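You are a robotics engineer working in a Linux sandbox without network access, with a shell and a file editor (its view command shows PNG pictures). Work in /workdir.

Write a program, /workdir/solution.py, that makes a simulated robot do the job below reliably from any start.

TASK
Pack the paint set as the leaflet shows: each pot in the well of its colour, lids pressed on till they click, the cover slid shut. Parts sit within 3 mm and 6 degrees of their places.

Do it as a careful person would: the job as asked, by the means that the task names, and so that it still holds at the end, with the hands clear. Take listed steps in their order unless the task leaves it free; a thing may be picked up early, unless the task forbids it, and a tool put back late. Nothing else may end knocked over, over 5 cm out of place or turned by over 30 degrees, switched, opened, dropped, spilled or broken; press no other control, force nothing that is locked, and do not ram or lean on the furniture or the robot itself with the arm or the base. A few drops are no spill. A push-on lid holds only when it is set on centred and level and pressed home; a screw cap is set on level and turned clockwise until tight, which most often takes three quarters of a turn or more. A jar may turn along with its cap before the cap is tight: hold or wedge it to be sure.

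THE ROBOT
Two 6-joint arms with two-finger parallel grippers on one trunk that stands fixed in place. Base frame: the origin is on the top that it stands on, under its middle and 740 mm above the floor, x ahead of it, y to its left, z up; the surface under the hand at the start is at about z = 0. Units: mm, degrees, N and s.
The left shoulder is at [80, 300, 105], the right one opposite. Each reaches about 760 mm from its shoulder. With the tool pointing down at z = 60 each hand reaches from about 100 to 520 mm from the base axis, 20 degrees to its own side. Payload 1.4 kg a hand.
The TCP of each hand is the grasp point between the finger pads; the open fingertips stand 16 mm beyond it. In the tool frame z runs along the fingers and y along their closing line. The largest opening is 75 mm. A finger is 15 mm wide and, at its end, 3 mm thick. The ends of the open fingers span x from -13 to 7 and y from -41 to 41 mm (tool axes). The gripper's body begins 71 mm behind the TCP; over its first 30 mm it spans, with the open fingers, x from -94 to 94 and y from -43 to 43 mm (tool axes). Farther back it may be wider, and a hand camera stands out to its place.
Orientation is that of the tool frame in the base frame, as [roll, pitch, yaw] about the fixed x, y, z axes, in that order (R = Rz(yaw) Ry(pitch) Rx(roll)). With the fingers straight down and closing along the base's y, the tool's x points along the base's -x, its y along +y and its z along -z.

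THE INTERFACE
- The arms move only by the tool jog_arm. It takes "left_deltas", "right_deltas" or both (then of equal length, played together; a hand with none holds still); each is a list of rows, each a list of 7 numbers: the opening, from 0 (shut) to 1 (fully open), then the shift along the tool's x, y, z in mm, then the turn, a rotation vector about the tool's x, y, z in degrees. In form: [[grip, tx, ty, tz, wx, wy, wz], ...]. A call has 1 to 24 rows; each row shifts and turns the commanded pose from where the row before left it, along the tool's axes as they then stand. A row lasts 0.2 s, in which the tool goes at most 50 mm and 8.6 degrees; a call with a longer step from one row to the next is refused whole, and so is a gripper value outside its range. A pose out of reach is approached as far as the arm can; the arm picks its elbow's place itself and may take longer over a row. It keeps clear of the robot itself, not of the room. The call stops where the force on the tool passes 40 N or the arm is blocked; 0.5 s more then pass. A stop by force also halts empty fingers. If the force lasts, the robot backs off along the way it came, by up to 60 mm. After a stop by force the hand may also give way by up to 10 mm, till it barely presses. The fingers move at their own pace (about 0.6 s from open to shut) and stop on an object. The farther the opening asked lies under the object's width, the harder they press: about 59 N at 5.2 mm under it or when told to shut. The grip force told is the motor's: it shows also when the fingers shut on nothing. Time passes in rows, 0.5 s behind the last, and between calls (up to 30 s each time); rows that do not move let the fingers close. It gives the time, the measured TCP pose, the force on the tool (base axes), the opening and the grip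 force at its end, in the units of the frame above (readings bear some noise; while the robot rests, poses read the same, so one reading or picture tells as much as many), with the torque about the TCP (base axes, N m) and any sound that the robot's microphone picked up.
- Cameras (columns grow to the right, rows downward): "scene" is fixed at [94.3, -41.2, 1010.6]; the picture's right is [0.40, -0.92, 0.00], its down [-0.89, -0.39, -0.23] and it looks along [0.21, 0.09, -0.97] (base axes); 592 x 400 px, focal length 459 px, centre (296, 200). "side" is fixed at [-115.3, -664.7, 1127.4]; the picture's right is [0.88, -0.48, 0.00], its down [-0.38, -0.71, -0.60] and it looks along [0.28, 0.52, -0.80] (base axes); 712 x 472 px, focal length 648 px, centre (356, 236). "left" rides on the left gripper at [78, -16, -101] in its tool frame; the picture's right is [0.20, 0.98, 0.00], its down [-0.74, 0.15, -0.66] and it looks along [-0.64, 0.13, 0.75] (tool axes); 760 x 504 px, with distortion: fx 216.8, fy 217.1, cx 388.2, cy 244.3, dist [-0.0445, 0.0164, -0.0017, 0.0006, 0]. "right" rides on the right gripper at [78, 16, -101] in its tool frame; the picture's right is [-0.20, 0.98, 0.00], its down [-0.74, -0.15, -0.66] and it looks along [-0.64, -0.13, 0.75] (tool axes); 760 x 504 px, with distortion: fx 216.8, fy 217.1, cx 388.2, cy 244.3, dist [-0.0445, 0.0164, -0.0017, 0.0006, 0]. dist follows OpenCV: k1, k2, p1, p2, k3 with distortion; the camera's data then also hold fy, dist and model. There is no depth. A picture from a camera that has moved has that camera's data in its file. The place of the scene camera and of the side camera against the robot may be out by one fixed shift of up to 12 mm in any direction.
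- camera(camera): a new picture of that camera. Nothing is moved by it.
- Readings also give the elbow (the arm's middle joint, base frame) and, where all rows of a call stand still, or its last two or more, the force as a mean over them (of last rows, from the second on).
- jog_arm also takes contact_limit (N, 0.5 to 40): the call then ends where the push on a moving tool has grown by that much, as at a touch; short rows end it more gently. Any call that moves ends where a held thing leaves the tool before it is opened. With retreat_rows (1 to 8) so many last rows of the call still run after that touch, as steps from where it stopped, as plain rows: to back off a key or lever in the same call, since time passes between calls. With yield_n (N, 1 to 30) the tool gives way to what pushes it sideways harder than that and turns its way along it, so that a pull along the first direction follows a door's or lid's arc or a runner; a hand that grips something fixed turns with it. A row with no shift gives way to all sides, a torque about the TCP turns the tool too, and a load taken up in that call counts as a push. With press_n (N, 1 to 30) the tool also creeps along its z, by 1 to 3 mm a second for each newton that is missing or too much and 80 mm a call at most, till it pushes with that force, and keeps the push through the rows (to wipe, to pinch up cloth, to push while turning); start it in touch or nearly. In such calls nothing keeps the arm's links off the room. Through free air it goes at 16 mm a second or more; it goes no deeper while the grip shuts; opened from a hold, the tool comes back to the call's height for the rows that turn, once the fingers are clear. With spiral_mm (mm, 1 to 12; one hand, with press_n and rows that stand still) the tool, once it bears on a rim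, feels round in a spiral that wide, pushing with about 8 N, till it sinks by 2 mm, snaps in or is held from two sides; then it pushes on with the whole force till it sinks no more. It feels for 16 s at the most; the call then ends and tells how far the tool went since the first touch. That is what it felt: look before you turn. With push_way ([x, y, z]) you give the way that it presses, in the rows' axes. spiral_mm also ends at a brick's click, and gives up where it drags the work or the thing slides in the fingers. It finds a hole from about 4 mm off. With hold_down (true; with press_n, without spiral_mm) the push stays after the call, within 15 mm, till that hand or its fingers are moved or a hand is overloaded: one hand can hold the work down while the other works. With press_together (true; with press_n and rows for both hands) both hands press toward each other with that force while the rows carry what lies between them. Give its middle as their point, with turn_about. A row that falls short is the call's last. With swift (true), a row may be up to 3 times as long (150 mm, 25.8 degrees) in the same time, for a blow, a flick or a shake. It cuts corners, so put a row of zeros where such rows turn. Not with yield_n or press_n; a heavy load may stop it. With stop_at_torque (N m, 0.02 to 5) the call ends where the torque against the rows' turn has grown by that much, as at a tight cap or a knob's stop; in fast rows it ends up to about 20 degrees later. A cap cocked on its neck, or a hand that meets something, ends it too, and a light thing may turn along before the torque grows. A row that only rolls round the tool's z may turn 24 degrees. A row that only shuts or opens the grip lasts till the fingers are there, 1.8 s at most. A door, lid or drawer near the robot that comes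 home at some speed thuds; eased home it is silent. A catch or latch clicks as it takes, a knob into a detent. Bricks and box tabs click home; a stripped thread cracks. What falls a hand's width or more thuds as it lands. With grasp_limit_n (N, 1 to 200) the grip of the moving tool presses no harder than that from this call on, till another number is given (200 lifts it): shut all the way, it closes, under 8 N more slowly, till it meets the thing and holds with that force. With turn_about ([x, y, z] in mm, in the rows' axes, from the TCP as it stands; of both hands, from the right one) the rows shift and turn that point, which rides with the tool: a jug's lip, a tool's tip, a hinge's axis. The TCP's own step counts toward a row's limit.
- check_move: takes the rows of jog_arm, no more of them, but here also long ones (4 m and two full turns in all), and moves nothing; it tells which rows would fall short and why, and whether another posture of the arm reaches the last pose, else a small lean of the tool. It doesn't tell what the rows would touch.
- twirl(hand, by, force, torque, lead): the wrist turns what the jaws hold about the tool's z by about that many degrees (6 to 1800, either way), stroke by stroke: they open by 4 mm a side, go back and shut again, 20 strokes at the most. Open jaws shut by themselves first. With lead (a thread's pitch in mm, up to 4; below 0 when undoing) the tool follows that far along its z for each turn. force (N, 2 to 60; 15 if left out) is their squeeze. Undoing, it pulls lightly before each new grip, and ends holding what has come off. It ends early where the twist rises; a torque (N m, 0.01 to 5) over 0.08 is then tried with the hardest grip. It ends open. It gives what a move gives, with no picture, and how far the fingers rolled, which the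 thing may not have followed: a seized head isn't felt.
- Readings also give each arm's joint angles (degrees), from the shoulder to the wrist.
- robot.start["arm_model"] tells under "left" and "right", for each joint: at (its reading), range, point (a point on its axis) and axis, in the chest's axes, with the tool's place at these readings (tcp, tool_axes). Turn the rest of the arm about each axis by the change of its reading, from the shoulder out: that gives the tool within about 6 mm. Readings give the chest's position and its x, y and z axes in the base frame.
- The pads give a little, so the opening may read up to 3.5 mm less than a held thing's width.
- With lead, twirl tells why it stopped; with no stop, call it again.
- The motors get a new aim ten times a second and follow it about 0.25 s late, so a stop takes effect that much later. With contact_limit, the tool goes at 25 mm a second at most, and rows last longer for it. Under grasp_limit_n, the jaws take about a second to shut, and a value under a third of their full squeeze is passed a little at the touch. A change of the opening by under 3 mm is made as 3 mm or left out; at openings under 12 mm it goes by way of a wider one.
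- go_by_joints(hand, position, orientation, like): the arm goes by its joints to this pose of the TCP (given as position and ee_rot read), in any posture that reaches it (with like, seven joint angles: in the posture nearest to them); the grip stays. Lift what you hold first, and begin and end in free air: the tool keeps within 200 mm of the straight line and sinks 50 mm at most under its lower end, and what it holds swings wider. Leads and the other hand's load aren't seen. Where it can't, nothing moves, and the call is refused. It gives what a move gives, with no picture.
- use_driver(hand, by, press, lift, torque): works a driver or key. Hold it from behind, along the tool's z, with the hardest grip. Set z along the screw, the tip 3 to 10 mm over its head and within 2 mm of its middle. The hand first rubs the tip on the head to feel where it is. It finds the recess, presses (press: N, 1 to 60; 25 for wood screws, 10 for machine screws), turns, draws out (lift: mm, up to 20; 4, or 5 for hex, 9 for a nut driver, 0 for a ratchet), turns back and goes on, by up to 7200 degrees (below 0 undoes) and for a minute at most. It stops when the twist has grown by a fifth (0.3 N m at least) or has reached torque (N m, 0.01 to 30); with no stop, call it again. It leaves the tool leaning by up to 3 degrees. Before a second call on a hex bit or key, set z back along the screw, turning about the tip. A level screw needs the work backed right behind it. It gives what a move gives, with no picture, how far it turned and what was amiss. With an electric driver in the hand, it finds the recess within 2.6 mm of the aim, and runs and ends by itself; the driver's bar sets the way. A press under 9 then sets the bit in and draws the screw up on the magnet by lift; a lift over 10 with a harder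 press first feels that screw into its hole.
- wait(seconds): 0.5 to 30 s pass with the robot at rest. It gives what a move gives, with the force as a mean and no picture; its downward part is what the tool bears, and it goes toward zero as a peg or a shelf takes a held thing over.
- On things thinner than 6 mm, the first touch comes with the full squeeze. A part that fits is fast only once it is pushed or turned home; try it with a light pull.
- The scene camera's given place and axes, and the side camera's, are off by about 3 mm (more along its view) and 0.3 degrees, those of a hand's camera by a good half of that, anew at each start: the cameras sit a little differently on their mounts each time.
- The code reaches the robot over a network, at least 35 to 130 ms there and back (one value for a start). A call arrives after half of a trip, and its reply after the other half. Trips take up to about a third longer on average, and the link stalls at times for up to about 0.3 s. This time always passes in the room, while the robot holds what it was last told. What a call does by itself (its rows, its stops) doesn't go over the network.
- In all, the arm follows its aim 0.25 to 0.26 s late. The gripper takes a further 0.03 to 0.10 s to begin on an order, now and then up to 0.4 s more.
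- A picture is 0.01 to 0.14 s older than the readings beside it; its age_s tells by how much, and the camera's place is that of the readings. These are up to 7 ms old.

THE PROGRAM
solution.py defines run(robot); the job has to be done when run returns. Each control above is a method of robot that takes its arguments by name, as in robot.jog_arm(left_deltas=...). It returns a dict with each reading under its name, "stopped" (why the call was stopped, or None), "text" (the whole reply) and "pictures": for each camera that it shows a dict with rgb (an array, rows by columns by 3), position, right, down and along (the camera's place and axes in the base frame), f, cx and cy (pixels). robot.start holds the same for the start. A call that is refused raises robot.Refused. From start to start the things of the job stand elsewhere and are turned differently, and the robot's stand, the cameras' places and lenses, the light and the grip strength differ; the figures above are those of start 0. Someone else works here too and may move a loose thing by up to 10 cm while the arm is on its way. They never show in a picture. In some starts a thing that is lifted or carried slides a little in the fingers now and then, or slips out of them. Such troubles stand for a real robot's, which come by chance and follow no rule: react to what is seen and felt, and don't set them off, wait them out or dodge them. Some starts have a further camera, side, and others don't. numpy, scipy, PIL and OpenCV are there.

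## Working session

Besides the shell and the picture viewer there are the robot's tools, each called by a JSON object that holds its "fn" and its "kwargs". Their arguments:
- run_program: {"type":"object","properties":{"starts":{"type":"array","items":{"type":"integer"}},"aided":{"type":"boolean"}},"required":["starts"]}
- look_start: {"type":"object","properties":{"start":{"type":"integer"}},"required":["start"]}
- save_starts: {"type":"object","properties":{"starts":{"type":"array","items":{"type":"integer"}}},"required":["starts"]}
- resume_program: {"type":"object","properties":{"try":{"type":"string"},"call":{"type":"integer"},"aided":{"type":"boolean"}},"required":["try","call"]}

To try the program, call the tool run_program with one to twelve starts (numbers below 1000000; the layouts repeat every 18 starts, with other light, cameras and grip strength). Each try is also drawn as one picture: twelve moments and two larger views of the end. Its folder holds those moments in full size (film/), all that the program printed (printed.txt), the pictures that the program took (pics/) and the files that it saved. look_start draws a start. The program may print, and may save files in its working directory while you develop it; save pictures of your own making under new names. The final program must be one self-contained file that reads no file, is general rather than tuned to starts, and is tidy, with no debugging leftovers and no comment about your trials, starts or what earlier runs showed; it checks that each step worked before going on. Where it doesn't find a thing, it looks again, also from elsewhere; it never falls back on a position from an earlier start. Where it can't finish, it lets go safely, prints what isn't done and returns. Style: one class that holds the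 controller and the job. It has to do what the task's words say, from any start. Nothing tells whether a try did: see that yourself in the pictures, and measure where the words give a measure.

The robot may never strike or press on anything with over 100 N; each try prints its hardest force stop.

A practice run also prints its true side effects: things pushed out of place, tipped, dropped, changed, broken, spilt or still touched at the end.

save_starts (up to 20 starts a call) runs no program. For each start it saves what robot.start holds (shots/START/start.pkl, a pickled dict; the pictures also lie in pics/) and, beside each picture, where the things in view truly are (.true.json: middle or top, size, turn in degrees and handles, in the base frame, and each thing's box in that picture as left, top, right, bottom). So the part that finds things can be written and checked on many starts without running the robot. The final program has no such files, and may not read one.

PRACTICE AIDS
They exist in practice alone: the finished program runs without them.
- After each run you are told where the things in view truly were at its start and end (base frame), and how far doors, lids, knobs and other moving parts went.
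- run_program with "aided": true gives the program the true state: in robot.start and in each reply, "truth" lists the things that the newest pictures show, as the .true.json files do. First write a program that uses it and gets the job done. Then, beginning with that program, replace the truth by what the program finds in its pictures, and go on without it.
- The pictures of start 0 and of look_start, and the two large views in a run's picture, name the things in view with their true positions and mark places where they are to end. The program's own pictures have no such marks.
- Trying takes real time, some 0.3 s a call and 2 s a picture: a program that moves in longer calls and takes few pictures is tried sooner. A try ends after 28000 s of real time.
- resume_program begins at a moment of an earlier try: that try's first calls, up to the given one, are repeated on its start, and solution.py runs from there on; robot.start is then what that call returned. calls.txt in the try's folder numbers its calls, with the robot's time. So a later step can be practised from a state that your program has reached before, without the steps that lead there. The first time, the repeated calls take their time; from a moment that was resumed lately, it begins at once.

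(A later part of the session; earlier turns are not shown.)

```bash
cd /workdir; sed -n 1,480p src/p4_robot.py
```

```text
# ---------------------------------------------------------------- the things of the job

FRICTION = np.array([0.25, 0.8, 0.65, 0.5, 0.45, 0.5])  # degrees by which each joint trails its command
STIFFNESS = np.array([80, 80, 80, 10, 10, 10])  # N m with which each joint resists a radian
USUAL_OFFSETS, OFFSET_SPREAD = np.array([0, -0.75, 0.4, 0, 0, 0]), np.array([0.5, 0.4, 0.5, 3.0, 3.0, 3.0])
FULL_WIDTH = 75.0
CRUISE = 66.0  # height of a load's underside on its way
SLIDE = 168.0  # how far out of its home the cover is laid on the case
PALM = box((-62, 12), (-62, 62), (-95, -55), DARK)
FOOT = box((-37, 37), (-101, 101), (0, 58), OTHER)  # the room that an arm's foot claims; one can see through most of it
RIGHTED = at(15) @ turn(1, -66) @ at(15.7)  # a fallen pot that is let go in this pose drops onto its foot
TIGHT = 0.25  # merit of a plan below which a better one is sought
LEANS = (-32, -24, -16, -8, 0, 6, 12, 18, 24, 30, 38)
LOOKOUTS = ((90, 90, 0), (15, 15, 0), (15, 15, 100), (15, 15, -100), (90, -70, 0), (-70, 90, 0),
            (90, 90, 100), (90, 90, -100), (130, 130, 0), (-30, -30, 0))  # swings of the two arms, and their roll
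DETOURS = [(height, dip, swing) for swing in (0, 20, 45) for height, dip in (
    (0, 0), (15, 0), (0, 50), (25, 50), (0, 120), (25, 120), (50, 0), (50, 200), (0, 300), (90, 300), (90, 0))]
SMALL = ("pot", "lid", "brush")
SURE = {"rack": 0.8, "case": 0.7, "cover": 0.85, "brush": 0.86, "pot": 0.72, "lid": 0.89, "divider": 0.8}


def thing_of(name, kind, shape, grips, squeeze, ways=(), asides=(0,)):
    """A grip is a point, a heading and a width. A way is a row of poses in the case that ends at the thing's home.

    A thing in a tight spot may be taken with the hand aside, so that one closing finger draws it over.
    """
    x, y, z, heading, width, aside, lean = np.reshape([(*g, a, n) for g in grips for a in asides for n in LEANS], (-1, 7)).T
    return Record(name=name, kind=kind, shape=shape, holds=hold_at(x, y, z, heading, lean), widths=width,
                  asides=at(0, aside), openings=width + np.maximum(22, 2 * np.abs(aside) + 7), squeeze=squeeze,
                  liking=(1 - np.abs(lean - 8) / 120) * (1 - np.abs(aside) / 36), ways=np.array(ways),
                  pose=None, holder=None, seat=None, fallen=False, otherwise=None)


def pot_of(name, colour, ways):
    """A pot has a second model for when it has fallen on its side."""
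    pot = thing_of(name, "pot", pot_shape(colour), [(0, 0, 23, 0, 30)], 30, ways)
    pot.otherwise = thing_of(name, "pot", laid(pot.shape, 15, 15.7), [(0, 0, 15, 0, 30), (0, 0, 15, 180, 30)], 30, ways)
    pot.otherwise.fallen = True
    return pot


def turn_over(pot):
    """Swaps a pot's two models."""
    vars(pot).update(vars(pot.otherwise), pose=pot.pose, otherwise=Record(**vars(pot)))


def divider_of(name, shape, x, y, yaws, grips, twist):
    """A divider passes the lips of the case askew and is turned straight below them."""
    ways = [at(x, y, [CRUISE, 37, 37, FLOOR], yaw + side * twist * np.array([1, 1, 0, 0]))
            for yaw in yaws for side in (1, -1)]
    return thing_of(name, "divider", shape, grips, 200, ways)


def paint_set():
    """The parts in the leaflet's order."""
    long = divider_shape(87.6, [(x, 3.6) for x in SLOT_X], WOOD)
    short = divider_shape(57.55, [(BRUSH_Y, 7.5)], ORANGE)
    yaws = (0, 180, 15, -15, 165, 195)
    parts = [divider_of("long divider", long, 0, SLOT_Y, (0, 180), [(-12, 0, 17, 0, 4), (12, 0, 17, 180, 4)], 14)]
    parts += [divider_of(f"short divider {k + 1}", short, x, 0, (90,), [(4, 0, 17, 0, 4), (8, 0, 17, 180, 4)], 20)
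              for k, x in enumerate(SLOT_X)]
    parts += [pot_of(f"{name} pot", colour, [at(x, WELL_Y, [CRUISE, 16, WELL_FLOOR], yaw) for yaw in yaws])
              for x, (name, colour) in zip(WELL_X, PAINTS.items())]
    grips = [(x + shift, 0, 8, heading, 12) for x in (-21.5, 21.5) for shift, heading in ((1.5, 0), (0, 180))]
    parts += [thing_of("brush", "brush", brush_shape(), grips, 30, [at(0, BRUSH_Y, [CRUISE, 36, 23])])]
    parts += [thing_of(f"lid of the {name} pot", "lid", lid_shape(), [(0, 0, 8.5, 0, 32)], 40,
                       [at(x, WELL_Y, [CRUISE, 38, WELL_FLOOR + 25], yaw) @ turn(1, [0, tilt, 0])
                        for yaw in yaws for tilt in (15, -15)], (0, 18, -18))
              for x, name in zip(WELL_X, PAINTS)]
    parts += [thing_of("cover", "cover", cover_shape(), [(0, 0, 13, 90, 12), (0, 0, 13, -90, 12)], 200,
                       [at(2 + np.array([SLIDE, SLIDE, -12, -5, 0]), 0, [CRUISE, SHELF, SHELF + 3, SHELF + 35, SHELF])])]
    return parts


def stances(thing, pose):
    """The poses of a thing that look the same as the given one."""
    return pose @ turn(2, np.arange(0, 360, thing.shape.period or 15))


def is_steep(tool):
    """Whether a hand that grips at the table leans little enough to stay clear of it."""
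    return tool[..., 2, 2] < -0.72


def hover(tool, height):
    """Tool poses drawn back from a grip: a little straight up, and then along the fingers."""
    return raised(tool, 12) @ at(z=(height - 12) / tool[..., 2, 2])


# ---------------------------------------------------------------- the job

class Packer:
    """Controller of the two arms and the packing job."""

    def __init__(self, robot):
        self.robot, self.reply, self.clicked = robot, robot.start, False
        self.arms = [Record(name=name, side=side, links=arm_links(robot.start, name), command=read_pose(robot.start, name),
                            lens=inv(read_pose(robot.start, name)) @ camera_pose(robot.start["pictures"][name]),
                            offsets=USUAL_OFFSETS, shift=np.zeros(3), trim=np.zeros(3), drift=1.0,
                            width=FULL_WIDTH, load=None, calibrated=False)
                     for side, name in enumerate(("left", "right"))]
        self.working, self.lost = None, True
        self.parts = paint_set()
        walls = [(0, side * 61.5, 41, heading, 7) for side in (-1, 1) for heading in (0, 180)]
        self.case = thing_of("case", "case", case_shape(), walls + [(-91.5, 0, 41, h, 7) for h in (-90, 90)], 200)
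        self.rack = thing_of("rack", "rack", rack_shape(), [], 0)
        for k, divider in enumerate(self.parts[:4]):
            divider.holder, divider.seat = self.rack, at(0, -35 * k, 3)
        self.stand, self.bench = stand_solids([arm.links.base for arm in self.arms]), []
        self.feet = [moved(at(*arm.links.base), [FOOT])[0] for arm in self.arms]
        self.scene_shift, self.sightings, self.failures, self.empty_places = np.eye(4), [], [], []

    # ------------------------------------------------------------ moving

    def angles(self, arm):
        """Joint angles as the motors read them, with the links' sag."""
        read = joint_angles(arm.links, read_pose(self.reply, arm.name))
        return read + sag(read)

    def tool(self, arm):
        """Where the tool truly is."""
        return at(*arm.shift) @ tool_pose(arm.links, self.angles(arm) + arm.offsets)

    def angles_for(self, arm, tools):
        return joint_angles(arm.links, at(*-arm.shift) @ tools) - arm.offsets

    def opening(self, arm):
        return self.reply[arm.name + "_grip_width"]

    def jog(self, arm, steps, **options):
        rows = [[arm.width / FULL_WIDTH, *map(float, step)] for step in steps]
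        self.reply = self.robot.jog_arm(**{arm.name + "_deltas": rows}, **options)
        self.clicked |= any(word in str(self.reply.get("heard")) for word in ("snap", "click"))

    def set_fingers(self, arm, width, **options):
        arm.width = width
        self.jog(arm, [np.zeros(6)], **options)

    def settle(self, arm):
        """Gives an arm in free air its own place as an absolute command, from which later steps count."""
        arm.command, arm.trim = read_pose(self.reply, arm.name), np.zeros(3)
        self.reply = self.robot.go_by_joints(
            hand=arm.name, position=arm.command[:3, 3].tolist(), like=self.reply[arm.name + "_joint angles"],
            orientation=Rotation.from_matrix(arm.command[:3, :3]).as_euler("xyz", degrees=True).tolist())

    def drive(self, arm, path):
        """Commands a row of joint angles."""
        path, steps = np.asarray(path), []
        for pose in tool_pose(arm.links, path - sag(path)):
            step = six_of(inv(arm.command) @ pose)
            count = int(max(np.linalg.norm(step[:3]) / 48, np.linalg.norm(step[3:]) / 8.3)) + 1
            marks = motion(np.outer(np.arange(count + 1) / count, step))
            steps += list(six_of(inv(marks[:-1]) @ marks[1:]))
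            arm.command = pose
        for first in range(0, len(steps), 24):
            self.jog(arm, steps[first:first + 24])
            if self.reply["stopped"] or "out of reach" in self.reply["text"]:
                arm.command = read_pose(self.reply, arm.name)
                raise RuntimeError(f"the {arm.name} arm stopped short ({self.reply['stopped'] or 'out of reach'})")

    def follow(self, arm, poses, touching=False):
        """Takes the tool through poses, leading each joint by its friction; misses in free air trim later moves."""
        path = self.angles_for(arm, at(*arm.trim) @ np.asarray(poses))
        within = room(arm.links, path) > -2
        if not within[len(path) // 3:].all():
            raise RuntimeError(f"a place is out of the {arm.name} arm's reach")
        path = path[within]
        steps = np.diff(np.vstack([self.angles(arm), path]), axis=0)
        arm.drift = min(1.0, arm.drift + np.abs(steps.sum(0)).max() / 30)
        self.drive(arm, path + FRICTION * np.clip(steps / 0.02, -1, 1))
        miss = (poses[-1] - self.tool(arm))[:3, 3]
        if not touching:
            if np.linalg.norm(miss) > 18:
                raise RuntimeError(f"something holds the {arm.name} arm back")
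            arm.trim = np.clip(arm.trim + 0.4 * np.clip(miss, -4, 4), -5, 5)

    def glide(self, arm, *goals, pace=15.0, touching=False):
        """Goes straight from one tool pose to the next, about pace mm a row."""
        start, poses = self.tool(arm), []
        for goal in goals:
            step = six_of(inv(start) @ goal)
            count = int(max(np.linalg.norm(step[:3]) / pace, np.linalg.norm(step[3:]) / (0.35 * pace))) + 2
            poses += list(start @ motion(np.outer(np.sin(np.arange(1, count + 1) / count * np.pi / 2), step)))
            start = goal
        self.follow(arm, poses, touching)

    def route(self, arm, goal):
        """Tool poses on a way to a goal that clears everything on the table."""
        start, solids = self.tool(arm), self.obstacles()
        centres, radii = hand_balls(arm.links, self.opening(arm) if arm.load else arm.width)
        if arm.load:
            points = apply(arm.in_hand, arm.load.shape.edges[::6, :3])
            centres, radii = np.vstack([centres, points]), np.append(radii, np.full(len(points), 2.0))
        best = (-6, None)
        for detour in DETOURS:
            poses = arc(arm.links, start, goal, np.linspace(0, 1, 41), *detour)
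            angles = self.angles_for(arm, poses)
            margins = [(clearance(apply(poses, centres), solids, 60) - radii).min(1),
                       np.nan_to_num(body_gap(arm.links, angles)), 3 * room(arm.links, angles)]
            value = min(margin.min() - min(12, margin[0] - 1, margin[-1] - 1) for margin in margins)
            best = max(best, (value, poses), key=lambda entry: entry[0])
            if value >= 0:
                break
        if best[1] is None:
            raise RuntimeError(f"the {arm.name} arm finds no free way")
        return best[1]

    def travel(self, arm, goal):
        poses, arm.drift = self.route(arm, goal), 1.0
        steps = six_of(inv(poses[:-1]) @ poses[1:])
        length, angle = np.linalg.norm(steps.reshape(-1, 2, 3), axis=2).sum(0)
        count = int(max(length / 26, angle / 5.2)) + 2
        marks = (1 - np.cos(np.arange(1, count + 1) / count * np.pi)) / 2 * len(steps)
        whole = np.minimum(marks.astype(int), len(steps) - 1)
        self.follow(arm, poses[whole] @ motion(steps[whole] * (marks - whole)[:, None]))

    def park(self, arm, outward=90, roll=0):
        """Draws an arm in and up, and then swings it to its own side; a roll turns its camera sideways."""
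        side = np.sign(arm.links.base[1])
        for swivel, turned in ((max(-70, side * bearing(arm.links, self.tool(arm))), 0), (outward, roll)):
            goal = at(*arm.links.base, 0, side * swivel) @ hold_at(190, 0, 185, 0, 18) @ turn(2, side * turned)
            if np.linalg.norm(six_of(inv(self.tool(arm)) @ goal)) > 25:
                self.travel(arm, goal)

    def engage(self, arm):
        """Makes an arm the one that works; the other one waits at its own side, with its elbow out of the way."""
        other = self.arms[1 - arm.side]
        if self.working is not arm:
            self.park(other)
            self.travel(other, at(*other.links.base, 0, 90 * np.sign(other.links.base[1])) @ hold_at(350, 0, 260, 0, 38))
        self.working = arm
        if not arm.calibrated:
            self.calibrate(arm)

    # ------------------------------------------------------------ what stands where

    def place_of(self, thing):
        if thing.holder:
            return None if thing.holder.pose is None else thing.holder.pose @ thing.seat
        return thing.pose

    def shape(self, thing):
        """A thing's shape with all that it holds."""
        return joined(thing.shape, [(part.shape, part.seat) for part in self.parts if part.holder is thing])

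    def standing(self, *ignored):
        """The things that are known to stand on the table or in one another."""
        ignored = [thing for thing in [*ignored, *(arm.load for arm in self.arms)] if thing]
        return [t for t in [self.case, self.rack] + self.parts if self.place_of(t) is not None
                and not any(other is t or other is t.holder for other in ignored)]

    def obstacles(self, *ignored):
        things = [solid for t in self.standing(*ignored) for solid in moved(self.place_of(t), t.shape.solids)]
        return self.stand + self.feet + self.bench + things

    def taken_room(self, *ignored):
        """Blocks within which no further thing can stand."""
        return self.stand + self.bench + [block_of(t.shape, t.pose) for t in self.standing(*ignored) if not t.holder]

    # ------------------------------------------------------------ looking

    def look(self, arm):
        picture = self.robot.camera(camera=arm.name)["pictures"][arm.name]
        tool = self.tool(arm)
        view = view_of(picture, tool @ arm.lens, moved(tool, finger_shape(self.opening(arm)).solids + [PALM]))
        view.tool, view.arm, view.angles, view.range = tool, arm, self.angles(arm), 420
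        view.hiding = moved(tool @ arm.in_hand, arm.load.shape.solids) if arm.load else []
        view.drift, arm.drift = arm.drift, 0.2
        return view

    def look_from_above(self):
        picture = self.robot.camera(camera="scene")["pictures"]["scene"]
        view = view_of(picture, self.scene_shift @ camera_pose(picture))
        view.range = np.inf
        view.hiding = [solid for arm in self.arms for solid in arm_solids(joint_frames(arm.links, self.angles(arm)))]
        return view

    def locate(self, views, thing, least):
        """Takes a thing's place from the first picture that shows it surely, or else from the best one."""
        shape, blockers, best = self.shape(thing), self.taken_room(thing), (least, None)
        shunned = self.empty_places * (least < SURE[thing.kind])
        if thing.kind == "lid":  # cameras disagree on where a lid is, and in a glare a pot's top looks white too
            shunned += [t.pose for t in self.standing(thing) if not t.shape.period and not t.holder]
        blockers += [moved(pose, [drum(44, 0, 9, OTHER)])[0] for pose in shunned]
        for view in views:
            near = lambda points: np.linalg.norm(points - view.eye, axis=1) < view.range
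            for score, pose in find(view, shape, blockers + view.hiding, near):
                if view.range < np.inf and not shape.period:
                    score = 0.08 + (score + fit_edges(view, shape, pose, spread_of(4, 4, 6, 2, 2, 0), blockers).share) / 2
                best = max(best, (score, pose), key=lambda entry: entry[0])
            if best[0] > SURE[thing.kind]:
                if thing.kind in ("rack", "case", "cover"):
                    best = 1, fit_edges(view, shape, best[1], spread_of(3, 3, 3, 0.2, 0.2, 2), view.hiding).pose
                break
        thing.pose = None if best[1] is None else levelled(best[1])
        return best[1] is not None

    def furnish(self, view):
        """Places the fixtures by the rack, and finds the leaflet that leans somewhere behind it."""
        shape, spread = leaflet_shape(), spread_of(12, 16, 4, 0.3, 0.5, 2)
        fits = [fit_edges(view, shape, self.rack.pose @ at(x, y), spread, view.hiding)
                for x, y in grid(range(190, 291, 25), range(-350, -130, 35))]
        leaflet = levelled(max(fits, key=lambda fit: fit.score).pose) @ at(-4)
        self.bench = moved(self.rack.pose, bench_solids()) + moved(leaflet, shape.solids)

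    def survey(self):
        """Finds the things on the table, with the arms swung aside in turn; their cameras fill in what stays hidden."""
        loose = sorted((part for part in self.parts if not part.holder), key=lambda part: part.kind != "cover")
        missing = [self.rack] * (self.rack.pose is None) + [self.case] + loose
        overviews, close_views = [], []
        for *swings, roll in LOOKOUTS:
            for arm in sorted(self.arms, key=lambda arm: -swings[arm.side]):
                self.park(arm, swings[arm.side], roll)
            if not overviews:
                for thing in missing:
                    thing.pose = None
            overviews.append(self.look_from_above())
            for fresh in ([], self.arms):
                close_views += [self.look(arm) for arm in fresh if missing]
                while missing and self.locate(overviews + close_views, missing[0], SURE[missing[0].kind]):
                    if missing.pop(0) is self.rack:
                        self.furnish(overviews[0])
            if not missing:
                break
        for thing in missing:
            if self.locate(overviews + close_views, thing, 0.62) and thing is self.rack:
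                self.furnish(overviews[0])
        for arm in self.arms:
            self.park(arm)
        self.working = None

    def spot(self, view, thing, error, least=0.55):
        """Measures a thing that stands within about error mm of where it is believed, and tells if it is there."""
        shape, prior, slant = self.shape(thing), thing.pose, 0.7 * view.drift if view.arm.calibrated else 3.0
        spread = spread_of(error, error, min(error, 6 * slant), slant, slant, 0.3 * error * bool(shape.period))
        if thing.kind in SMALL:
            prior, spread[2, 2] = levelled(prior, prior[2, 3]), (3 * view.drift) ** 2
        blockers = view.hiding + [solid for solid in self.obstacles(thing) if solid.colour != OTHER]
        starts = [None] + ([fit_colours(view, shape, prior, spread, blockers)[0]] if error > 4 else [])
        fit = max((fit_edges(view, shape, prior, spread, blockers, start) for start in starts), key=lambda f: f.score)
        if thing is self.case:
            clear = fit.count > 120 and fit.share > 0.65
        else:
            clear = fit.share > np.interp(fit.count, (15, 35), (0.95, max(least, 0.67 * (thing.kind == "pot"))))
        if not clear:
            return False
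        thing.pose = fit.pose
        if thing.kind in ("case", "cover", "rack") and np.trace(fit.spread[3:, 3:]) < 0.1:
            self.sightings.append(Record(arm=view.arm, thing=thing.name, angles=view.angles, seen=inv(view.tool) @ fit.pose))
        return True

    def seek(self, view, thing, error):
        """Measures a thing, and searches round its place if it has been moved."""
        return self.spot(view, thing, error) or self.search(view, thing)

    def search(self, view, thing):
        before, blockers = thing.pose, view.hiding + self.taken_room(thing)
        near = lambda points: np.linalg.norm(points[:, :2] - before[:2, 3], axis=1) < 140
        for score, thing.pose in find(view, self.shape(thing), blockers, near):
            if score > 0.6 and self.spot(view, thing, 8, 0.73):
                return True
        thing.pose = before
        return False

    def measure(self, view, thing, error):
        """Measures a thing that has to be in the picture, and tells how many mm its ends lie from where they were."""
        before = thing.pose
        if not self.seek(view, thing, error):
            if thing.otherwise:
                turn_over(thing)
                if self.search(view, thing):
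                    return np.inf
                turn_over(thing)
            self.lost = True
            self.empty_places.append(before)
            raise RuntimeError(f"the {thing.name} is not where it was")
        ends = [thing.shape.low, thing.shape.high]
        after = min(stances(thing, thing.pose), key=lambda pose: abs(wrap(yaw_of(pose) - yaw_of(before))))
        return np.linalg.norm((apply(after, ends) - apply(before, ends))[:, :2], axis=1).max()

    def calibrate_camera(self, arm):
        """Finds where the hand's camera truly sits from how it sees the fingers."""
        pose, spread = np.eye(4), spread_of(1.6, 1.6, 2.0, 0.05, 0.05, 0.05)
        for width in (50.0, FULL_WIDTH):
            self.set_fingers(arm, width)
            picture = self.robot.camera(camera=arm.name)["pictures"][arm.name]
            view = view_of(picture, inv(read_pose(self.reply, arm.name)) @ camera_pose(picture))
            fit = fit_edges(view, finger_shape(self.opening(arm)), pose, spread)
            pose, spread = fit.pose, fit.spread
        arm.lens = inv(pose) @ view.pose

    def calibrate_joints(self, arm):
        """Finds the joints' offsets from an arm's sightings: things stand level on the table and seldom move.

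        However far off its joints are, the arm has been set up to read the tool's place nearly right at its start.
        """
        sightings = [s for s in self.sightings if s.arm is arm]
        angles, seen = np.array([s.angles for s in sightings]), np.array([s.seen for s in sightings])
        start = joint_angles(arm.links, read_pose(self.robot.start, arm.name))

        def placed(errors):
            arm.offsets = USUAL_OFFSETS + errors[:6] * OFFSET_SPREAD
            usual, found = tool_pose(arm.links, start + [USUAL_OFFSETS, arm.offsets])[:, :3, 3]
            arm.shift = usual - found + (0, 0, 3 * errors[6])
            return at(*arm.shift) @ tool_pose(arm.links, angles + arm.offsets) @ seen

        def misfit(errors):
            poses = placed(errors)
            steps = six_of(inv(poses[:-1]) @ poses[1:])[:, [0, 1, 5]] / (1.5, 1.5, 0.35)
            level = np.column_stack([poses[:, 2, 3], np.degrees(poses[:, :2, 2]) / 0.3])
            return np.concatenate([steps.ravel(), level.ravel(), errors])

        errors = np.zeros(7)
        for loss in ("soft_l1", "cauchy"):
            errors = least_squares(misfit, errors, loss=loss, f_scale=1.5).x
        self.case.pose = levelled(placed(errors)[-1])

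    def calibrate(self, arm):
        """Looks at the case from several postures to learn how the arm's readings are off."""
        self.calibrate_camera(arm)
        for short, heading, lean, height in ((230, 0, 30, 150), (110, 45, 15, 130), (20, 85, 10, 115), (0, 0, 30, 130),
                                             (20, -85, 10, 115), (110, -45, 15, 130), (70, 0, 0, 115)):
            distance = np.linalg.norm(self.case.pose[:2, 3] - arm.links.base)
            goals = at(*arm.links.base, 0, bearing(arm.links, self.case.pose)) @ hold_at(
                np.clip(distance - short, 150, 350 + 3 * lean) + np.array([0, 30, -30, 60, -60]), 0, height, heading, lean)
            easy = self.ease(arm, goals[:, None], FULL_WIDTH + 30, self.obstacles()) > 0.2
            if easy.any():
                self.travel(arm, goals[easy][0])
                self.case.pose = levelled(self.case.pose)
                self.seek(self.look(arm), self.case, 14)
        if sum(s.arm is arm for s in self.sightings) < 3:
            self.lost = True
            raise RuntimeError(f"the {arm.name} hand's camera does not find the case")
        self.calibrate_joints(arm)
        arm.calibrated = True

    def align_overview(self):
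        """Shifts the fixed camera and all that it has found so that it sees the case where the hand does."""
        self.park(self.working)
        by_hand = self.case.pose
        if self.locate([self.look_from_above()], self.case, SURE["case"]) and gap(self.case.pose, by_hand) < 35:
            self.scene_shift = at(*(by_hand - self.case.pose)[:2, 3])
            self.bench = moved(self.scene_shift, self.bench)
            for thing in self.standing():
                thing.pose = None if thing.holder else self.scene_shift @ thing.pose
        else:
            self.case.pose = by_hand

    # ------------------------------------------------------------ planning

    def ease(self, arm, tools, widths, solids):
        """How easily an arm goes through rows of tool poses among solids: 1 is at ease, 0.1 tight and 0 impossible."""
        grade = lambda margin, *marks: np.interp(margin, marks, (0, 0.01, 0.1, 1))
        angles = self.angles_for(arm, tools)
        ease = grade(room(arm.links, angles).min(-1), 0, 2, 5, 20)
        fit = ease > 0
        if fit.any():
            centres, radii = hand_balls(arm.links, np.broadcast_to(widths, fit.shape)[fit, None])
            free = (clearance(apply(tools[fit], centres), solids, 55) - radii - 0.08 * radii * (radii > 15)).min((1, 2))
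            apart = body_gap(arm.links, angles[fit]).min(1)
            ease[fit] = np.min([ease[fit], grade(free, -7, -4, 0.5, 4.5), grade(apart, -6, 0, 5, 18)], 0)
        return ease

    def merits(self, arm, thing, tools, loads, widths, solids, wanted=7.0):
        """Ease of handling a thing, for each way and hold; at the poses in loads the thing itself needs room."""
        merits = self.ease(arm, tools, widths, solids)
        fit = merits > 0
        if fit.any():
            free = clearance(apply(loads[fit], thing.shape.edges[::6, :3]), solids, 15).min((1, 2))
            merits[fit] = np.minimum(merits[fit], np.clip(1 + (free - wanted) / 5, 0, 1))
        return merits

    def table_merits(self, thing, pose):
        """Merits of taking a thing from a pose or leaving it there, for each arm, stance and hold."""
        grips = stances(thing, pose)[:, None] @ thing.holds @ thing.asides
        tools, solids = np.stack([hover(grips, CRUISE), hover(grips, 44), grips], 2), self.obstacles(thing, thing.holder)
        loads = tools[:, :, :2] @ inv(thing.holds)[:, None]
        wanted = clearance(apply(pose, thing.shape.edges[::6, :3]), solids, 7.0).min()
```

```bash
cd /workdir; sed -n 481,970p src/p4_robot.py
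```

```text
        merits = np.array([self.merits(arm, thing, tools, loads, thing.openings, solids, wanted)
                           * (1 - np.abs(wrap(yaw_of(grips @ DOWN) - bearing(arm.links, pose))) / 900) for arm in self.arms])
        merits *= is_steep(grips)
        eyes = np.array([hover(grips, 12) @ arm.lens for arm in self.arms])[merits > 0, :3, 3]
        merits[merits > 0] *= 0.4 ** sum(hidden(pose[:3, 3] + (0, 0, z), eyes, solids) for z in (7, -6))
        return merits

    def case_merits(self, part, pose, solids, holds):
        """Merits of bringing a part home in the case at a pose, for each arm, way and hold."""
        tools = levelled(pose) @ part.ways[:, None] @ holds[:, None]
        loads = tools[:, :, :1] @ inv(holds)[:, None]
        merits = np.array([self.merits(arm, part, tools, loads, part.widths[0] + 7, solids) for arm in self.arms])
        free = clearance(apply(levelled(pose) @ part.ways, part.shape.edges[::6, :3]), self.feet, 20).min((1, 2))
        return np.minimum(merits, np.clip((free[:, None] - 6) / 14, 0, 1))

    def best_plan(self, thing, takes, puts):
        """Chooses the arm and the hold from their merits at both ends, and shuns those that have failed."""
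        values = np.minimum(takes.max(1), puts.max(1)) * thing.liking
        for arm, row in zip(self.arms, values):
            row *= 1 if arm is self.working else 0.9
            for failed in self.failures:
                if failed.arm is arm and failed.thing is thing:
                    row *= np.interp(np.abs(np.arange(len(row)) - failed.hold), (0, 2), (0.6, 1))
        side, hold = np.unravel_index(values.argmax(), values.shape)
        return Record(thing=thing, value=values.max(), arm=self.arms[side], hold=hold, goal=None,
                      stance=takes[side, :, hold].argmax(), way=puts[side, :, hold].argmax())

    def free_places(self, thing, centre, movable=()):
        """Poses on the table with room for a thing: first those near centre, with few of the movable things in the way."""
        step = 25 if thing is self.case else 35
        poses = at(*grid(range(60, 500, step), range(-750, 450, step), [0], range(0, thing.shape.period or 1, 15)).T)
        crowded = lambda blocks: clearance(apply(poses, footprint(thing.shape)), blocks, 25).min(1) < 18
        poses = poses[~crowded(self.taken_room(thing, *movable))]
        cost = gap(poses, centre) + np.abs(wrap(yaw_of(poses) - yaw_of(centre))) * (thing is self.case)
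        return poses[np.argsort(cost + sum(150 * crowded([block_of(t.shape, t.pose)]) for t in movable))]

    def plan_shift(self, thing, places, use):
        """A plan to set a thing down at one of some places; use rates a place, and may stop at a given lower bound."""
        takes = self.table_merits(thing, levelled(thing.pose))
        best, most = self.best_plan(thing, takes, 0 * takes), self.best_plan(thing, takes, takes).value
        for pose in places:
            if best.value >= 0.85 * min(0.75, most):
                break
            plan = self.best_plan(thing, takes, self.table_merits(thing, pose))
            if plan.value > best.value:
                plan.value, plan.goal = min(plan.value, use(pose, best.value)), stances(thing, pose)[plan.way]
                best = max(best, plan, key=lambda entry: entry.value)
        return best

    def plan_righting(self, pot):
        """A plan to stand a fallen pot up, or else to lay it so that this can be done."""
        places, suited = self.free_places(pot, pot.pose)[:600], is_steep(RIGHTED @ pot.holds)
        rate = lambda pose, _: self.table_merits(pot, pose)[..., suited].max()
        now = rate(levelled(pot.pose), 0)
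        relay = self.plan_shift(pot, places, rate) if now < TIGHT else None
        return relay if relay and relay.value > 1.5 * now else self.plan_shift(pot, places @ RIGHTED, lambda pose, _: 1.0)

    def plan_part(self, part):
        """A plan to bring a part home, or else to a place from where that can be done."""
        if part.fallen:
            return self.plan_righting(part)
        puts = self.case_merits(part, self.case.pose, self.obstacles(part), part.holds)
        direct = lambda pose: self.best_plan(part, self.table_merits(part, pose), puts)
        plan = direct(levelled(self.place_of(part), part.seat[2, 3] if part.holder else 0))
        if plan.value < TIGHT and part.kind != "divider" and puts.max() > 1.5 * plan.value:
            relay = self.plan_shift(part, self.free_places(part, (part.pose + self.case.pose) / 2)[:1000], lambda pose, _: direct(pose).value)
            return relay if relay.value > 1.5 * plan.value else plan
        return plan

    def access(self, part, thing, pose):
        """How well a part can be taken with another thing at a pose, as a share of how well it can without."""
        stood, values = thing.pose, []
        for thing.pose in (pose, None):
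            values.append(self.table_merits(part, self.place_of(part)).max() + 1e-3)
        thing.pose = stood
        return min(1.0, values[0] / values[1])

    def plan_room(self, part, value):
        """If a small neighbour keeps the hands from a part: a plan to move it away that beats a value."""
        for thing in self.standing(part):
            if thing.kind in SMALL and not thing.holder and self.access(part, thing, thing.pose) < 0.4:
                plan = self.plan_shift(thing, self.free_places(thing, thing.pose)[:300],
                                       lambda pose, _: self.access(part, thing, pose))
                if plan.value > 1.5 * value:
                    return plan
        return None

    def plan_case(self, parts):
        """If some of the parts cannot be brought home: a plan to move the case, or a thing that is in its way."""
        loose = [part for part in self.standing() if not part.holder and part.kind not in ("case", "rack")]
        fixed, order = self.obstacles(self.case, *loose), list(parts)
        takes = {part.name: self.table_merits(part, self.place_of(part)) for part in parts if part.holder}

        def use(pose, bound):
            least, solids = 1.0, fixed + moved(pose, self.case.shape.solids)
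            for part in order:
                puts = self.case_merits(part, pose, solids, part.holds)
                least = min(least, self.best_plan(part, takes.get(part.name, puts), puts).value)
                if least <= bound:
                    order.sort(key=lambda other: other is not part)
                    return least
            return min(least, self.access(parts[0], self.case, pose))

        now = use(levelled(self.case.pose), 0.0)
        if now >= TIGHT:
            return None
        movable = [part for part in loose if part.kind in SMALL]
        plan = self.plan_shift(self.case, self.free_places(self.case, self.case.pose, movable)[:1000], use)
        if plan.value <= 1.5 * now:
            return None
        apart = lambda t, pose: clearance(apply(plan.goal, footprint(self.case.shape)), [block_of(t.shape, pose)]).min()
        for thing in movable:
            if apart(thing, thing.pose) < 17:
                return self.plan_shift(thing, self.free_places(thing, thing.pose), lambda pose, _: apart(thing, pose) > 35)
        return plan

    # ------------------------------------------------------------ handling

    def pick(self, plan):
        """Takes a thing up; gives False if it turns out to stand elsewhere than the plan supposed."""
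        arm, thing = plan.arm, plan.thing
        hold, measured = thing.holds[plan.hold] @ thing.asides[plan.hold], thing.holder or thing
        if thing.holder:
            thing.seat = stances(thing, thing.seat)[plan.stance]
        else:
            thing.pose = stances(thing, levelled(thing.pose))[plan.stance]
        arm.width, heading = thing.openings[plan.hold], yaw_of(self.place_of(thing))
        self.travel(arm, hover(self.place_of(thing) @ hold, CRUISE))
        if self.measure(self.look(arm), measured, 10) > 16:
            return False
        if not thing.holder:
            thing.pose = min(stances(thing, thing.pose), key=lambda pose: abs(wrap(yaw_of(pose) - heading)))
        self.glide(arm, hover(self.place_of(thing) @ hold, 12))
        before = self.place_of(thing)
        if not self.seek(self.look(arm), measured, 2.5):
            raise RuntimeError(f"the {thing.name} cannot be seen between the fingers")
        if gap(self.place_of(thing), before) > 7:
            self.glide(arm, hover(self.tool(arm), CRUISE - 12))
            return False
        self.glide(arm, self.place_of(thing) @ hold, pace=6, touching=True)
        offset = inv(self.tool(arm)) @ self.place_of(thing) @ hold
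        self.set_fingers(arm, 0, grasp_limit_n=thing.squeeze)
        arm.load, arm.hold, thing.holder, thing.pose = thing, plan.hold, None, self.place_of(thing)
        arm.in_hand = arm.taken = arm.slid = motion(six_of(offset) * (1, 0, 1, 0, 1, 0)) @ inv(thing.holds[plan.hold])
        self.check_hold(arm)
        self.glide(arm, hover(self.tool(arm), 12), hover(self.tool(arm), CRUISE), pace=18)
        self.check_hold(arm)
        self.watch_load(self.look(arm))
        if arm.slid is arm.taken:
            arm.taken = arm.slid = arm.in_hand
        return True

    def holds(self, arm):
        return bool(arm.load) and -4 < self.opening(arm) - arm.load.widths[arm.hold] < 3 and self.opening(arm) > 1.5

    def check_hold(self, arm):
        if not self.holds(arm):
            raise RuntimeError(f"the {arm.load.name} is not in the fingers")

    def watch_load(self, view, blockers=()):
        """Measures how the load sits in the fingers: as it was taken, unless it clearly has slid or slides anew."""
        arm, fits = view.arm, []
        for seat, shift, swing, doubt in ((arm.taken, 0.6, 0.25, 0), (arm.slid, 0.6, 0.25, 8), (arm.slid, 3, 4, 21), (arm.slid, 6, 12, 30)):
            spread = spread_at(seat, spread_of(shift, 0.4, shift, 0.3, swing, 0.25))
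            fit = fit_edges(view, self.shape(arm.load), view.tool @ seat, spread, blockers)
            fits.append((max(fit.score, 0) - doubt, inv(view.tool) @ fit.pose, shift > 1))
        _, arm.in_hand, anew = max(fits, key=lambda entry: entry[0])
        if anew:
            arm.slid = arm.in_hand

    def watch(self, arm, error=3):
        """Measures the case and the load in one picture, and tells how far the case lay from where it was believed."""
        self.check_hold(arm)
        view = self.look(arm)
        shift = self.measure(view, self.case, error)
        self.watch_load(view, moved(self.case.pose, self.shape(self.case).solids))
        return shift

    def aim(self, arm, place):
        """The tool pose that has the load at a pose in the case."""
        return self.case.pose @ place @ inv(arm.in_hand)

    def miss(self, arm, place):
        """How the load stands against a pose in the case, in mm and degrees."""
        return six_of(inv(self.aim(arm, place) @ arm.in_hand) @ self.tool(arm) @ arm.in_hand)

    def bring(self, arm, *places, pace=15.0):
        """Moves the load through poses in the case, in free air, and looks."""
        self.glide(arm, *self.aim(arm, np.array(places)), pace=pace)
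        return self.watch(arm)

    def push(self, arm, *places, pace=4.0):
        """Aims the load at poses in the case; the soft arm turns what it cannot go into a light push."""
        self.glide(arm, *self.aim(arm, np.array(places)), pace=pace, touching=True)

    def press(self, arm, place, newtons):
        """Presses the load straight down at a pose in the case, leading each joint by the torque that it has to give."""
        angles = self.angles_for(arm, at(*arm.trim) @ self.aim(arm, place))
        heights = (tool_pose(arm.links, angles + np.eye(7, 6, -1) * 0.01) @ arm.in_hand)[:, 2, 3] / 1000
        lead = np.degrees(newtons * (heights[0] - heights[1:]) / np.radians(0.01) / STIFFNESS)
        lead += np.clip(lead, -FRICTION, FRICTION)
        self.drive(arm, [angles + 0.85 * lead, angles + lead])

    def wiggle(self, arm, place, along, across, twist):
        phase, size = np.arange(1, 25) * np.pi / 3, np.interp(np.arange(24), (0, 8, 14, 23), (0.3, 1, 1, 0))
        ways = at(along * size * np.cos(phase), across * size * np.sin(phase), 0, twist * size * np.sin(1.25 * phase + 1))
        self.follow(arm, self.aim(arm, place @ ways), touching=True)

    def is_home(self, arm, home):
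        self.watch(arm)
        miss = np.abs(self.miss(arm, home))
        return miss[2] < 2.5 and miss[:2].max() < 3.5 and miss[3:5].max() < 4

    def loosen(self, arm):
        """Takes the push off the arm and opens the fingers a little."""
        self.drive(arm, [self.angles(arm)])
        self.set_fingers(arm, max(12, self.opening(arm) + 8))

    def release(self, arm, seat=None):
        """Leaves the load on the table, or at a seat in the case, and draws back."""
        self.loosen(arm)
        thing, arm.load = arm.load, None
        thing.pose = self.tool(arm) @ arm.in_hand
        if seat is not None:
            thing.holder, thing.seat = self.case, seat
        self.glide(arm, (hover if seat is None else raised)(self.tool(arm), max(CRUISE - thing.pose[2, 3], 35)))

    def set_down(self, arm, goal):
        """Stands the load on the table."""
        thing, tool = arm.load, goal @ inv(arm.in_hand)
        self.travel(arm, hover(tool, CRUISE))
        self.check_hold(arm)
        self.glide(arm, hover(tool, 12), touching=True)
        self.glide(arm, raised(tool, -7), pace=4, touching=True)
        self.release(arm)
        if tilt_of(goal) > 45:
            thing.pose = goal @ inv(RIGHTED)
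            turn_over(thing)
        thing.pose = levelled(thing.pose)

    def put_aside(self, arm):
        """Stands the load on a free spot nearby: as it sits in the fingers, or failing that as it was taken."""
        for arm.in_hand in (arm.in_hand, arm.taken):
            held, best = Record(**vars(arm.load)), (0.0, None)
            held.holds, held.asides, held.openings = inv(arm.in_hand)[None], np.eye(4), self.opening(arm) + 8
            for pose in self.free_places(arm.load, self.tool(arm))[:500]:
                merits = self.table_merits(held, pose)[arm.side, :, 0]
                best = max(best, (merits.max(), stances(held, pose)[merits.argmax()]), key=lambda entry: entry[0])
                if best[0] > 0.5:
                    break
            if best[0] > 0:
                return self.set_down(arm, best[1])
        raise RuntimeError(f"there is no free spot for the {arm.load.name}")

    # ------------------------------------------------------------ the steps

    def approach(self, arm):
        """Carries the load over its home, and gives the way in."""
        way, shift = 0, np.inf
        for _ in range(5):
            merits = self.case_merits(arm.load, self.case.pose, self.obstacles(), inv(arm.in_hand)[None])[arm.side, :, 0]
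            if shift < 12 and merits[way] > 0.6 * merits.max():
                return arm.load.ways[way]
            if merits.max() <= 0:
                break
            way = merits.argmax()
            self.travel(arm, self.aim(arm, arm.load.ways[way, 0]))
            shift = self.watch(arm, 8)
        raise RuntimeError(f"the {arm.load.name} cannot be brought over its place")

    def fit_divider(self, arm, way):
        """Feels for the slots with a light push, and presses the divider down once both its ends are in."""
        _, askew, straight, home = way
        self.bring(arm, raised(askew, 20), askew, straight, pace=10)
        aim = home
        for _ in range(4):
            self.push(arm, raised(aim, 23), raised(aim, 14))
            aim = aim @ at(0, -np.clip(self.miss(arm, home)[1], -1.5, 1.5))
            for size in (3, 5, 8, 0):
                self.watch(arm)
                higher_end = apply(motion(self.miss(arm, home)), [arm.load.shape.low, arm.load.shape.high * (1, 1, 0)])[:, 2].max()
                if higher_end < 17:
                    self.push(arm, raised(home, -4), pace=5)
                    if self.miss(arm, home)[2] > 1:
                        self.wiggle(arm, raised(home, -4), 3, 3, 0)
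                    if self.is_home(arm, home):
                        return True
                    break
                if size:
                    self.wiggle(arm, raised(aim, 13.5), 0, size, 0.3 * size)
            self.push(arm, raised(home, self.miss(arm, home)[2] + 3), straight, pace=6)
            self.watch(arm, 8)
        return False

    def lay_in(self, arm, way):
        """Lowers a pot or the brush into its place; a pot that seems to stay up feels the floor beside its well."""
        _, near, home = way
        is_pot = arm.load.kind == "pot"
        for attempt in range(5):
            if is_pot and attempt % 2:
                floor = at(0, -6, FLOOR - WELL_FLOOR) @ way[-1]
                self.bring(arm, raised(floor, 30), raised(floor, 8))
                self.push(arm, raised(floor, -3))
                self.watch(arm)
                home = way[-1] @ at(*np.clip(self.miss(arm, floor)[2], -2, 5) * np.array([-0.7, 0, 1]))
            self.bring(arm, raised(home, 36), near @ inv(way[-1]) @ home)
            if self.miss(arm, home)[2] > 21:
                continue
            self.push(arm, raised(home, -3))
            for size in (3, 4.5):
                if is_pot and self.miss(arm, home)[2] > 2.5:
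                    self.wiggle(arm, raised(home, 1), size, size, 0)
                    self.push(arm, raised(home, -3))
            if self.is_home(arm, home):
                return True
        return False

    def press_lid(self, arm, way):
        """Hooks the tilted lid's low edge behind the pot's neck, lays it level and presses till it clicks."""
        _, tilted, home = way
        tilt = six_of(inv(home) @ tilted)[4]
        place = lambda x, z, share: home @ at(x * np.sign(tilt), 0, z) @ turn(1, share * tilt)
        self.clicked = False
        for lift in (1.5, 3, 0):
            self.bring(arm, place(4, 19, 1))
            if abs(self.miss(arm, home)[1]) > 1.6:
                self.bring(arm, place(4, 17, 1))
            self.push(arm, place(4, 3, 1))
            z = self.miss(arm, home)[2]
            self.push(arm, place(4, z + lift, 1), place(-5, z + lift - 1, 1), place(-3, z - 4, 0.6), place(0, z - 8, 0))
            if self.miss(arm, home)[2] < np.clip(z - 1, 3.5, 6.5):
                for newtons in (5, 10, 15, 19, 23, 27):
                    if not self.clicked:
                        self.press(arm, home, newtons)
            if self.clicked:
                return True
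            self.push(arm, raised(home, 22), pace=8)
        return False

    def in_grooves(self, arm):
        """Whether the hand has the cover with its nose under the lips of the case."""
        out, aside, up = self.miss(arm, arm.load.ways[0, -1])[:3]
        return arm.load.kind == "cover" and -20 < out < 142 and abs(aside) < 15 and up < 6

    def watch_cover(self, arm):
        """Measures the case and the cover, and tells whether the cover leaves enough of the case in sight for that."""
        view = self.look(arm)
        seen = self.seek(view, self.case, 8)
        self.watch_load(view, moved(self.case.pose, self.shape(self.case).solids))
        return seen

    def slide_cover(self, arm, way):
        """Hooks the rolled cover's nose between the rails, lays it level and leads it under the lips."""
        home = way[-1]
        place = lambda x, y, z, dip, roll=0: home @ at(x, y, z) @ turn(1, -dip) @ turn(0, -roll)
        for side in (1, -1, 1, -1, 1):
            self.bring(arm, place(SLIDE, -4 * side, 14, -1, 5 * side))
            self.push(arm, place(SLIDE, -4 * side, 4, -1, 5 * side), place(SLIDE, 5 * side, 4, -1, 5 * side),
                      place(SLIDE, 4 * side, -1, 0), place(SLIDE, 2 * side, -1, 1))
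            self.watch(arm)
            if self.miss(arm, home)[2] < 3.5:
                self.push(arm, place(SLIDE - 3, side, -1.5, 1), place(148, 0, -1.5, 1), place(120, 0, -1, 0.3), pace=6)
                self.watch_cover(arm)
                if self.in_grooves(arm):
                    return self.shut_cover(arm, home)
                self.push(arm, place(SLIDE + 5, 0, 0, 0), pace=8)
        return False

    def shut_cover(self, arm, home):
        """Pushes the cover home with the fingers loosely round its knob, so that it cannot bind."""
        self.loosen(arm)
        arm.in_hand = arm.taken = arm.slid = arm.in_hand @ at((self.opening(arm) - arm.load.widths[arm.hold]) / 2, 0, -3)
        self.push(arm, home @ at(self.miss(arm, home)[0]))
        for out in (50, -6, -9, -12, -15):
            self.push(arm, home @ at(out), pace=7)
            if self.watch_cover(arm) and out < 0 and self.miss(arm, home)[0] < 1.5:
                return True
        return False

    def insert(self, arm):
        part, way = arm.load, self.approach(arm)
        step = {"divider": self.fit_divider, "lid": self.press_lid, "cover": self.slide_cover}.get(part.kind, self.lay_in)
        if not step(arm, way):
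            raise RuntimeError(f"the {part.name} does not go into its place")
        self.release(arm, way[-1])

    def carry_out(self, plan):
        """Picks a thing up and brings it to the plan's goal on the table, or else home."""
        if plan.value <= 0:
            self.lost = True
            raise RuntimeError(f"no arm can bring the {plan.thing.name} to its place")
        ready = plan.arm.calibrated
        self.engage(plan.arm)
        self.failures.append(plan)
        if ready and self.pick(plan):
            if plan.goal is None:
                self.insert(plan.arm)
            else:
                self.set_down(plan.arm, plan.goal)
        self.failures.pop()

    def recover(self):
        """Gets the working arm clear after a step has failed, and leaves what it holds on the table."""
        arm = self.working
        if arm is None:
            return
        if arm.load and arm.load.kind == "cover" and self.in_grooves(arm):
            self.release(arm, inv(self.case.pose) @ self.tool(arm) @ arm.in_hand)
        if arm.load and not self.holds(arm):
            arm.load, self.lost = None, True
        tool = self.tool(arm)
        rise = np.clip(100 - tool[2, 3], 5, 70)
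        goals = np.array([raised(tool, rise), hover(tool, rise), at(*0.06 * (arm.links.base - tool[:2, 3]), rise) @ tool])
        angles = self.angles_for(arm, goals)
        margins = np.minimum(np.nan_to_num(body_gap(arm.links, angles)), 3 * room(arm.links, angles))
        self.glide(arm, goals[np.minimum(margins, 8).argmax()], pace=8, touching=True)
        self.settle(arm)
        if arm.load:
            self.put_aside(arm)

    def next_plan(self, part):
        """What to do next to get a part home."""
        if self.lost:
            self.survey()
            self.lost = False
        for thing in (self.case, part):
            if self.place_of(thing) is None:
                self.lost = True
                raise RuntimeError(f"the {thing.name} is nowhere to be seen")
        plan, rest = self.plan_part(part), [other for other in self.parts if other.holder is not self.case]
        if plan.value < TIGHT:
            alike = [other for other in rest if other.kind == part.kind]
            return self.plan_room(part, plan.value) or self.plan_case(rest) or self.plan_case(alike) or plan
        return self.plan_case(rest) or plan if part is self.parts[0] else plan

    def is_packed(self, part):
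        return part.holder is self.case and gap(part.seat, part.ways[0, -1]) < 3

    def pack(self, part):
        """Brings one part home, trying again after each mishap."""
        self.failures, mishaps, troubled = [], 0, False
        for _ in range(20):
            try:
                if troubled:
                    self.recover()
                    troubled = False
                if part.holder is self.case or mishaps > 4:
                    break
                self.carry_out(self.next_plan(part))
            except RuntimeError as error:
                mishaps, troubled = mishaps + 1, True
                print(f"{part.name}: {error}")
                if mishaps > 7:
                    break
        return self.is_packed(part)

    def prepare(self):
        """Finds the things, and learns how the cameras and the arm nearest to the case are off."""
        for arm in self.arms:
            self.settle(arm)
        self.survey()
        self.lost = False
        if self.case.pose is None or self.rack.pose is None:
            raise RuntimeError("the case or the rack is nowhere to be seen")
        self.engage(min(self.arms, key=lambda arm: np.linalg.norm(self.case.pose[:2, 3] - arm.links.base)))
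        self.align_overview()

    def work(self):
        try:
            self.prepare()
            for part in self.parts:
                if not self.pack(part):
                    break
            if self.working and self.tool(self.working)[2, 3] > 75:
                self.park(self.working)
        except (RuntimeError, self.robot.Refused) as error:
            print(error)
        left = [part.name for part in self.parts if not self.is_packed(part)]
        print("Not done: " + ", ".join(left) if left else "The paint set is packed.")


def run(robot):
    Packer(robot).work()
```

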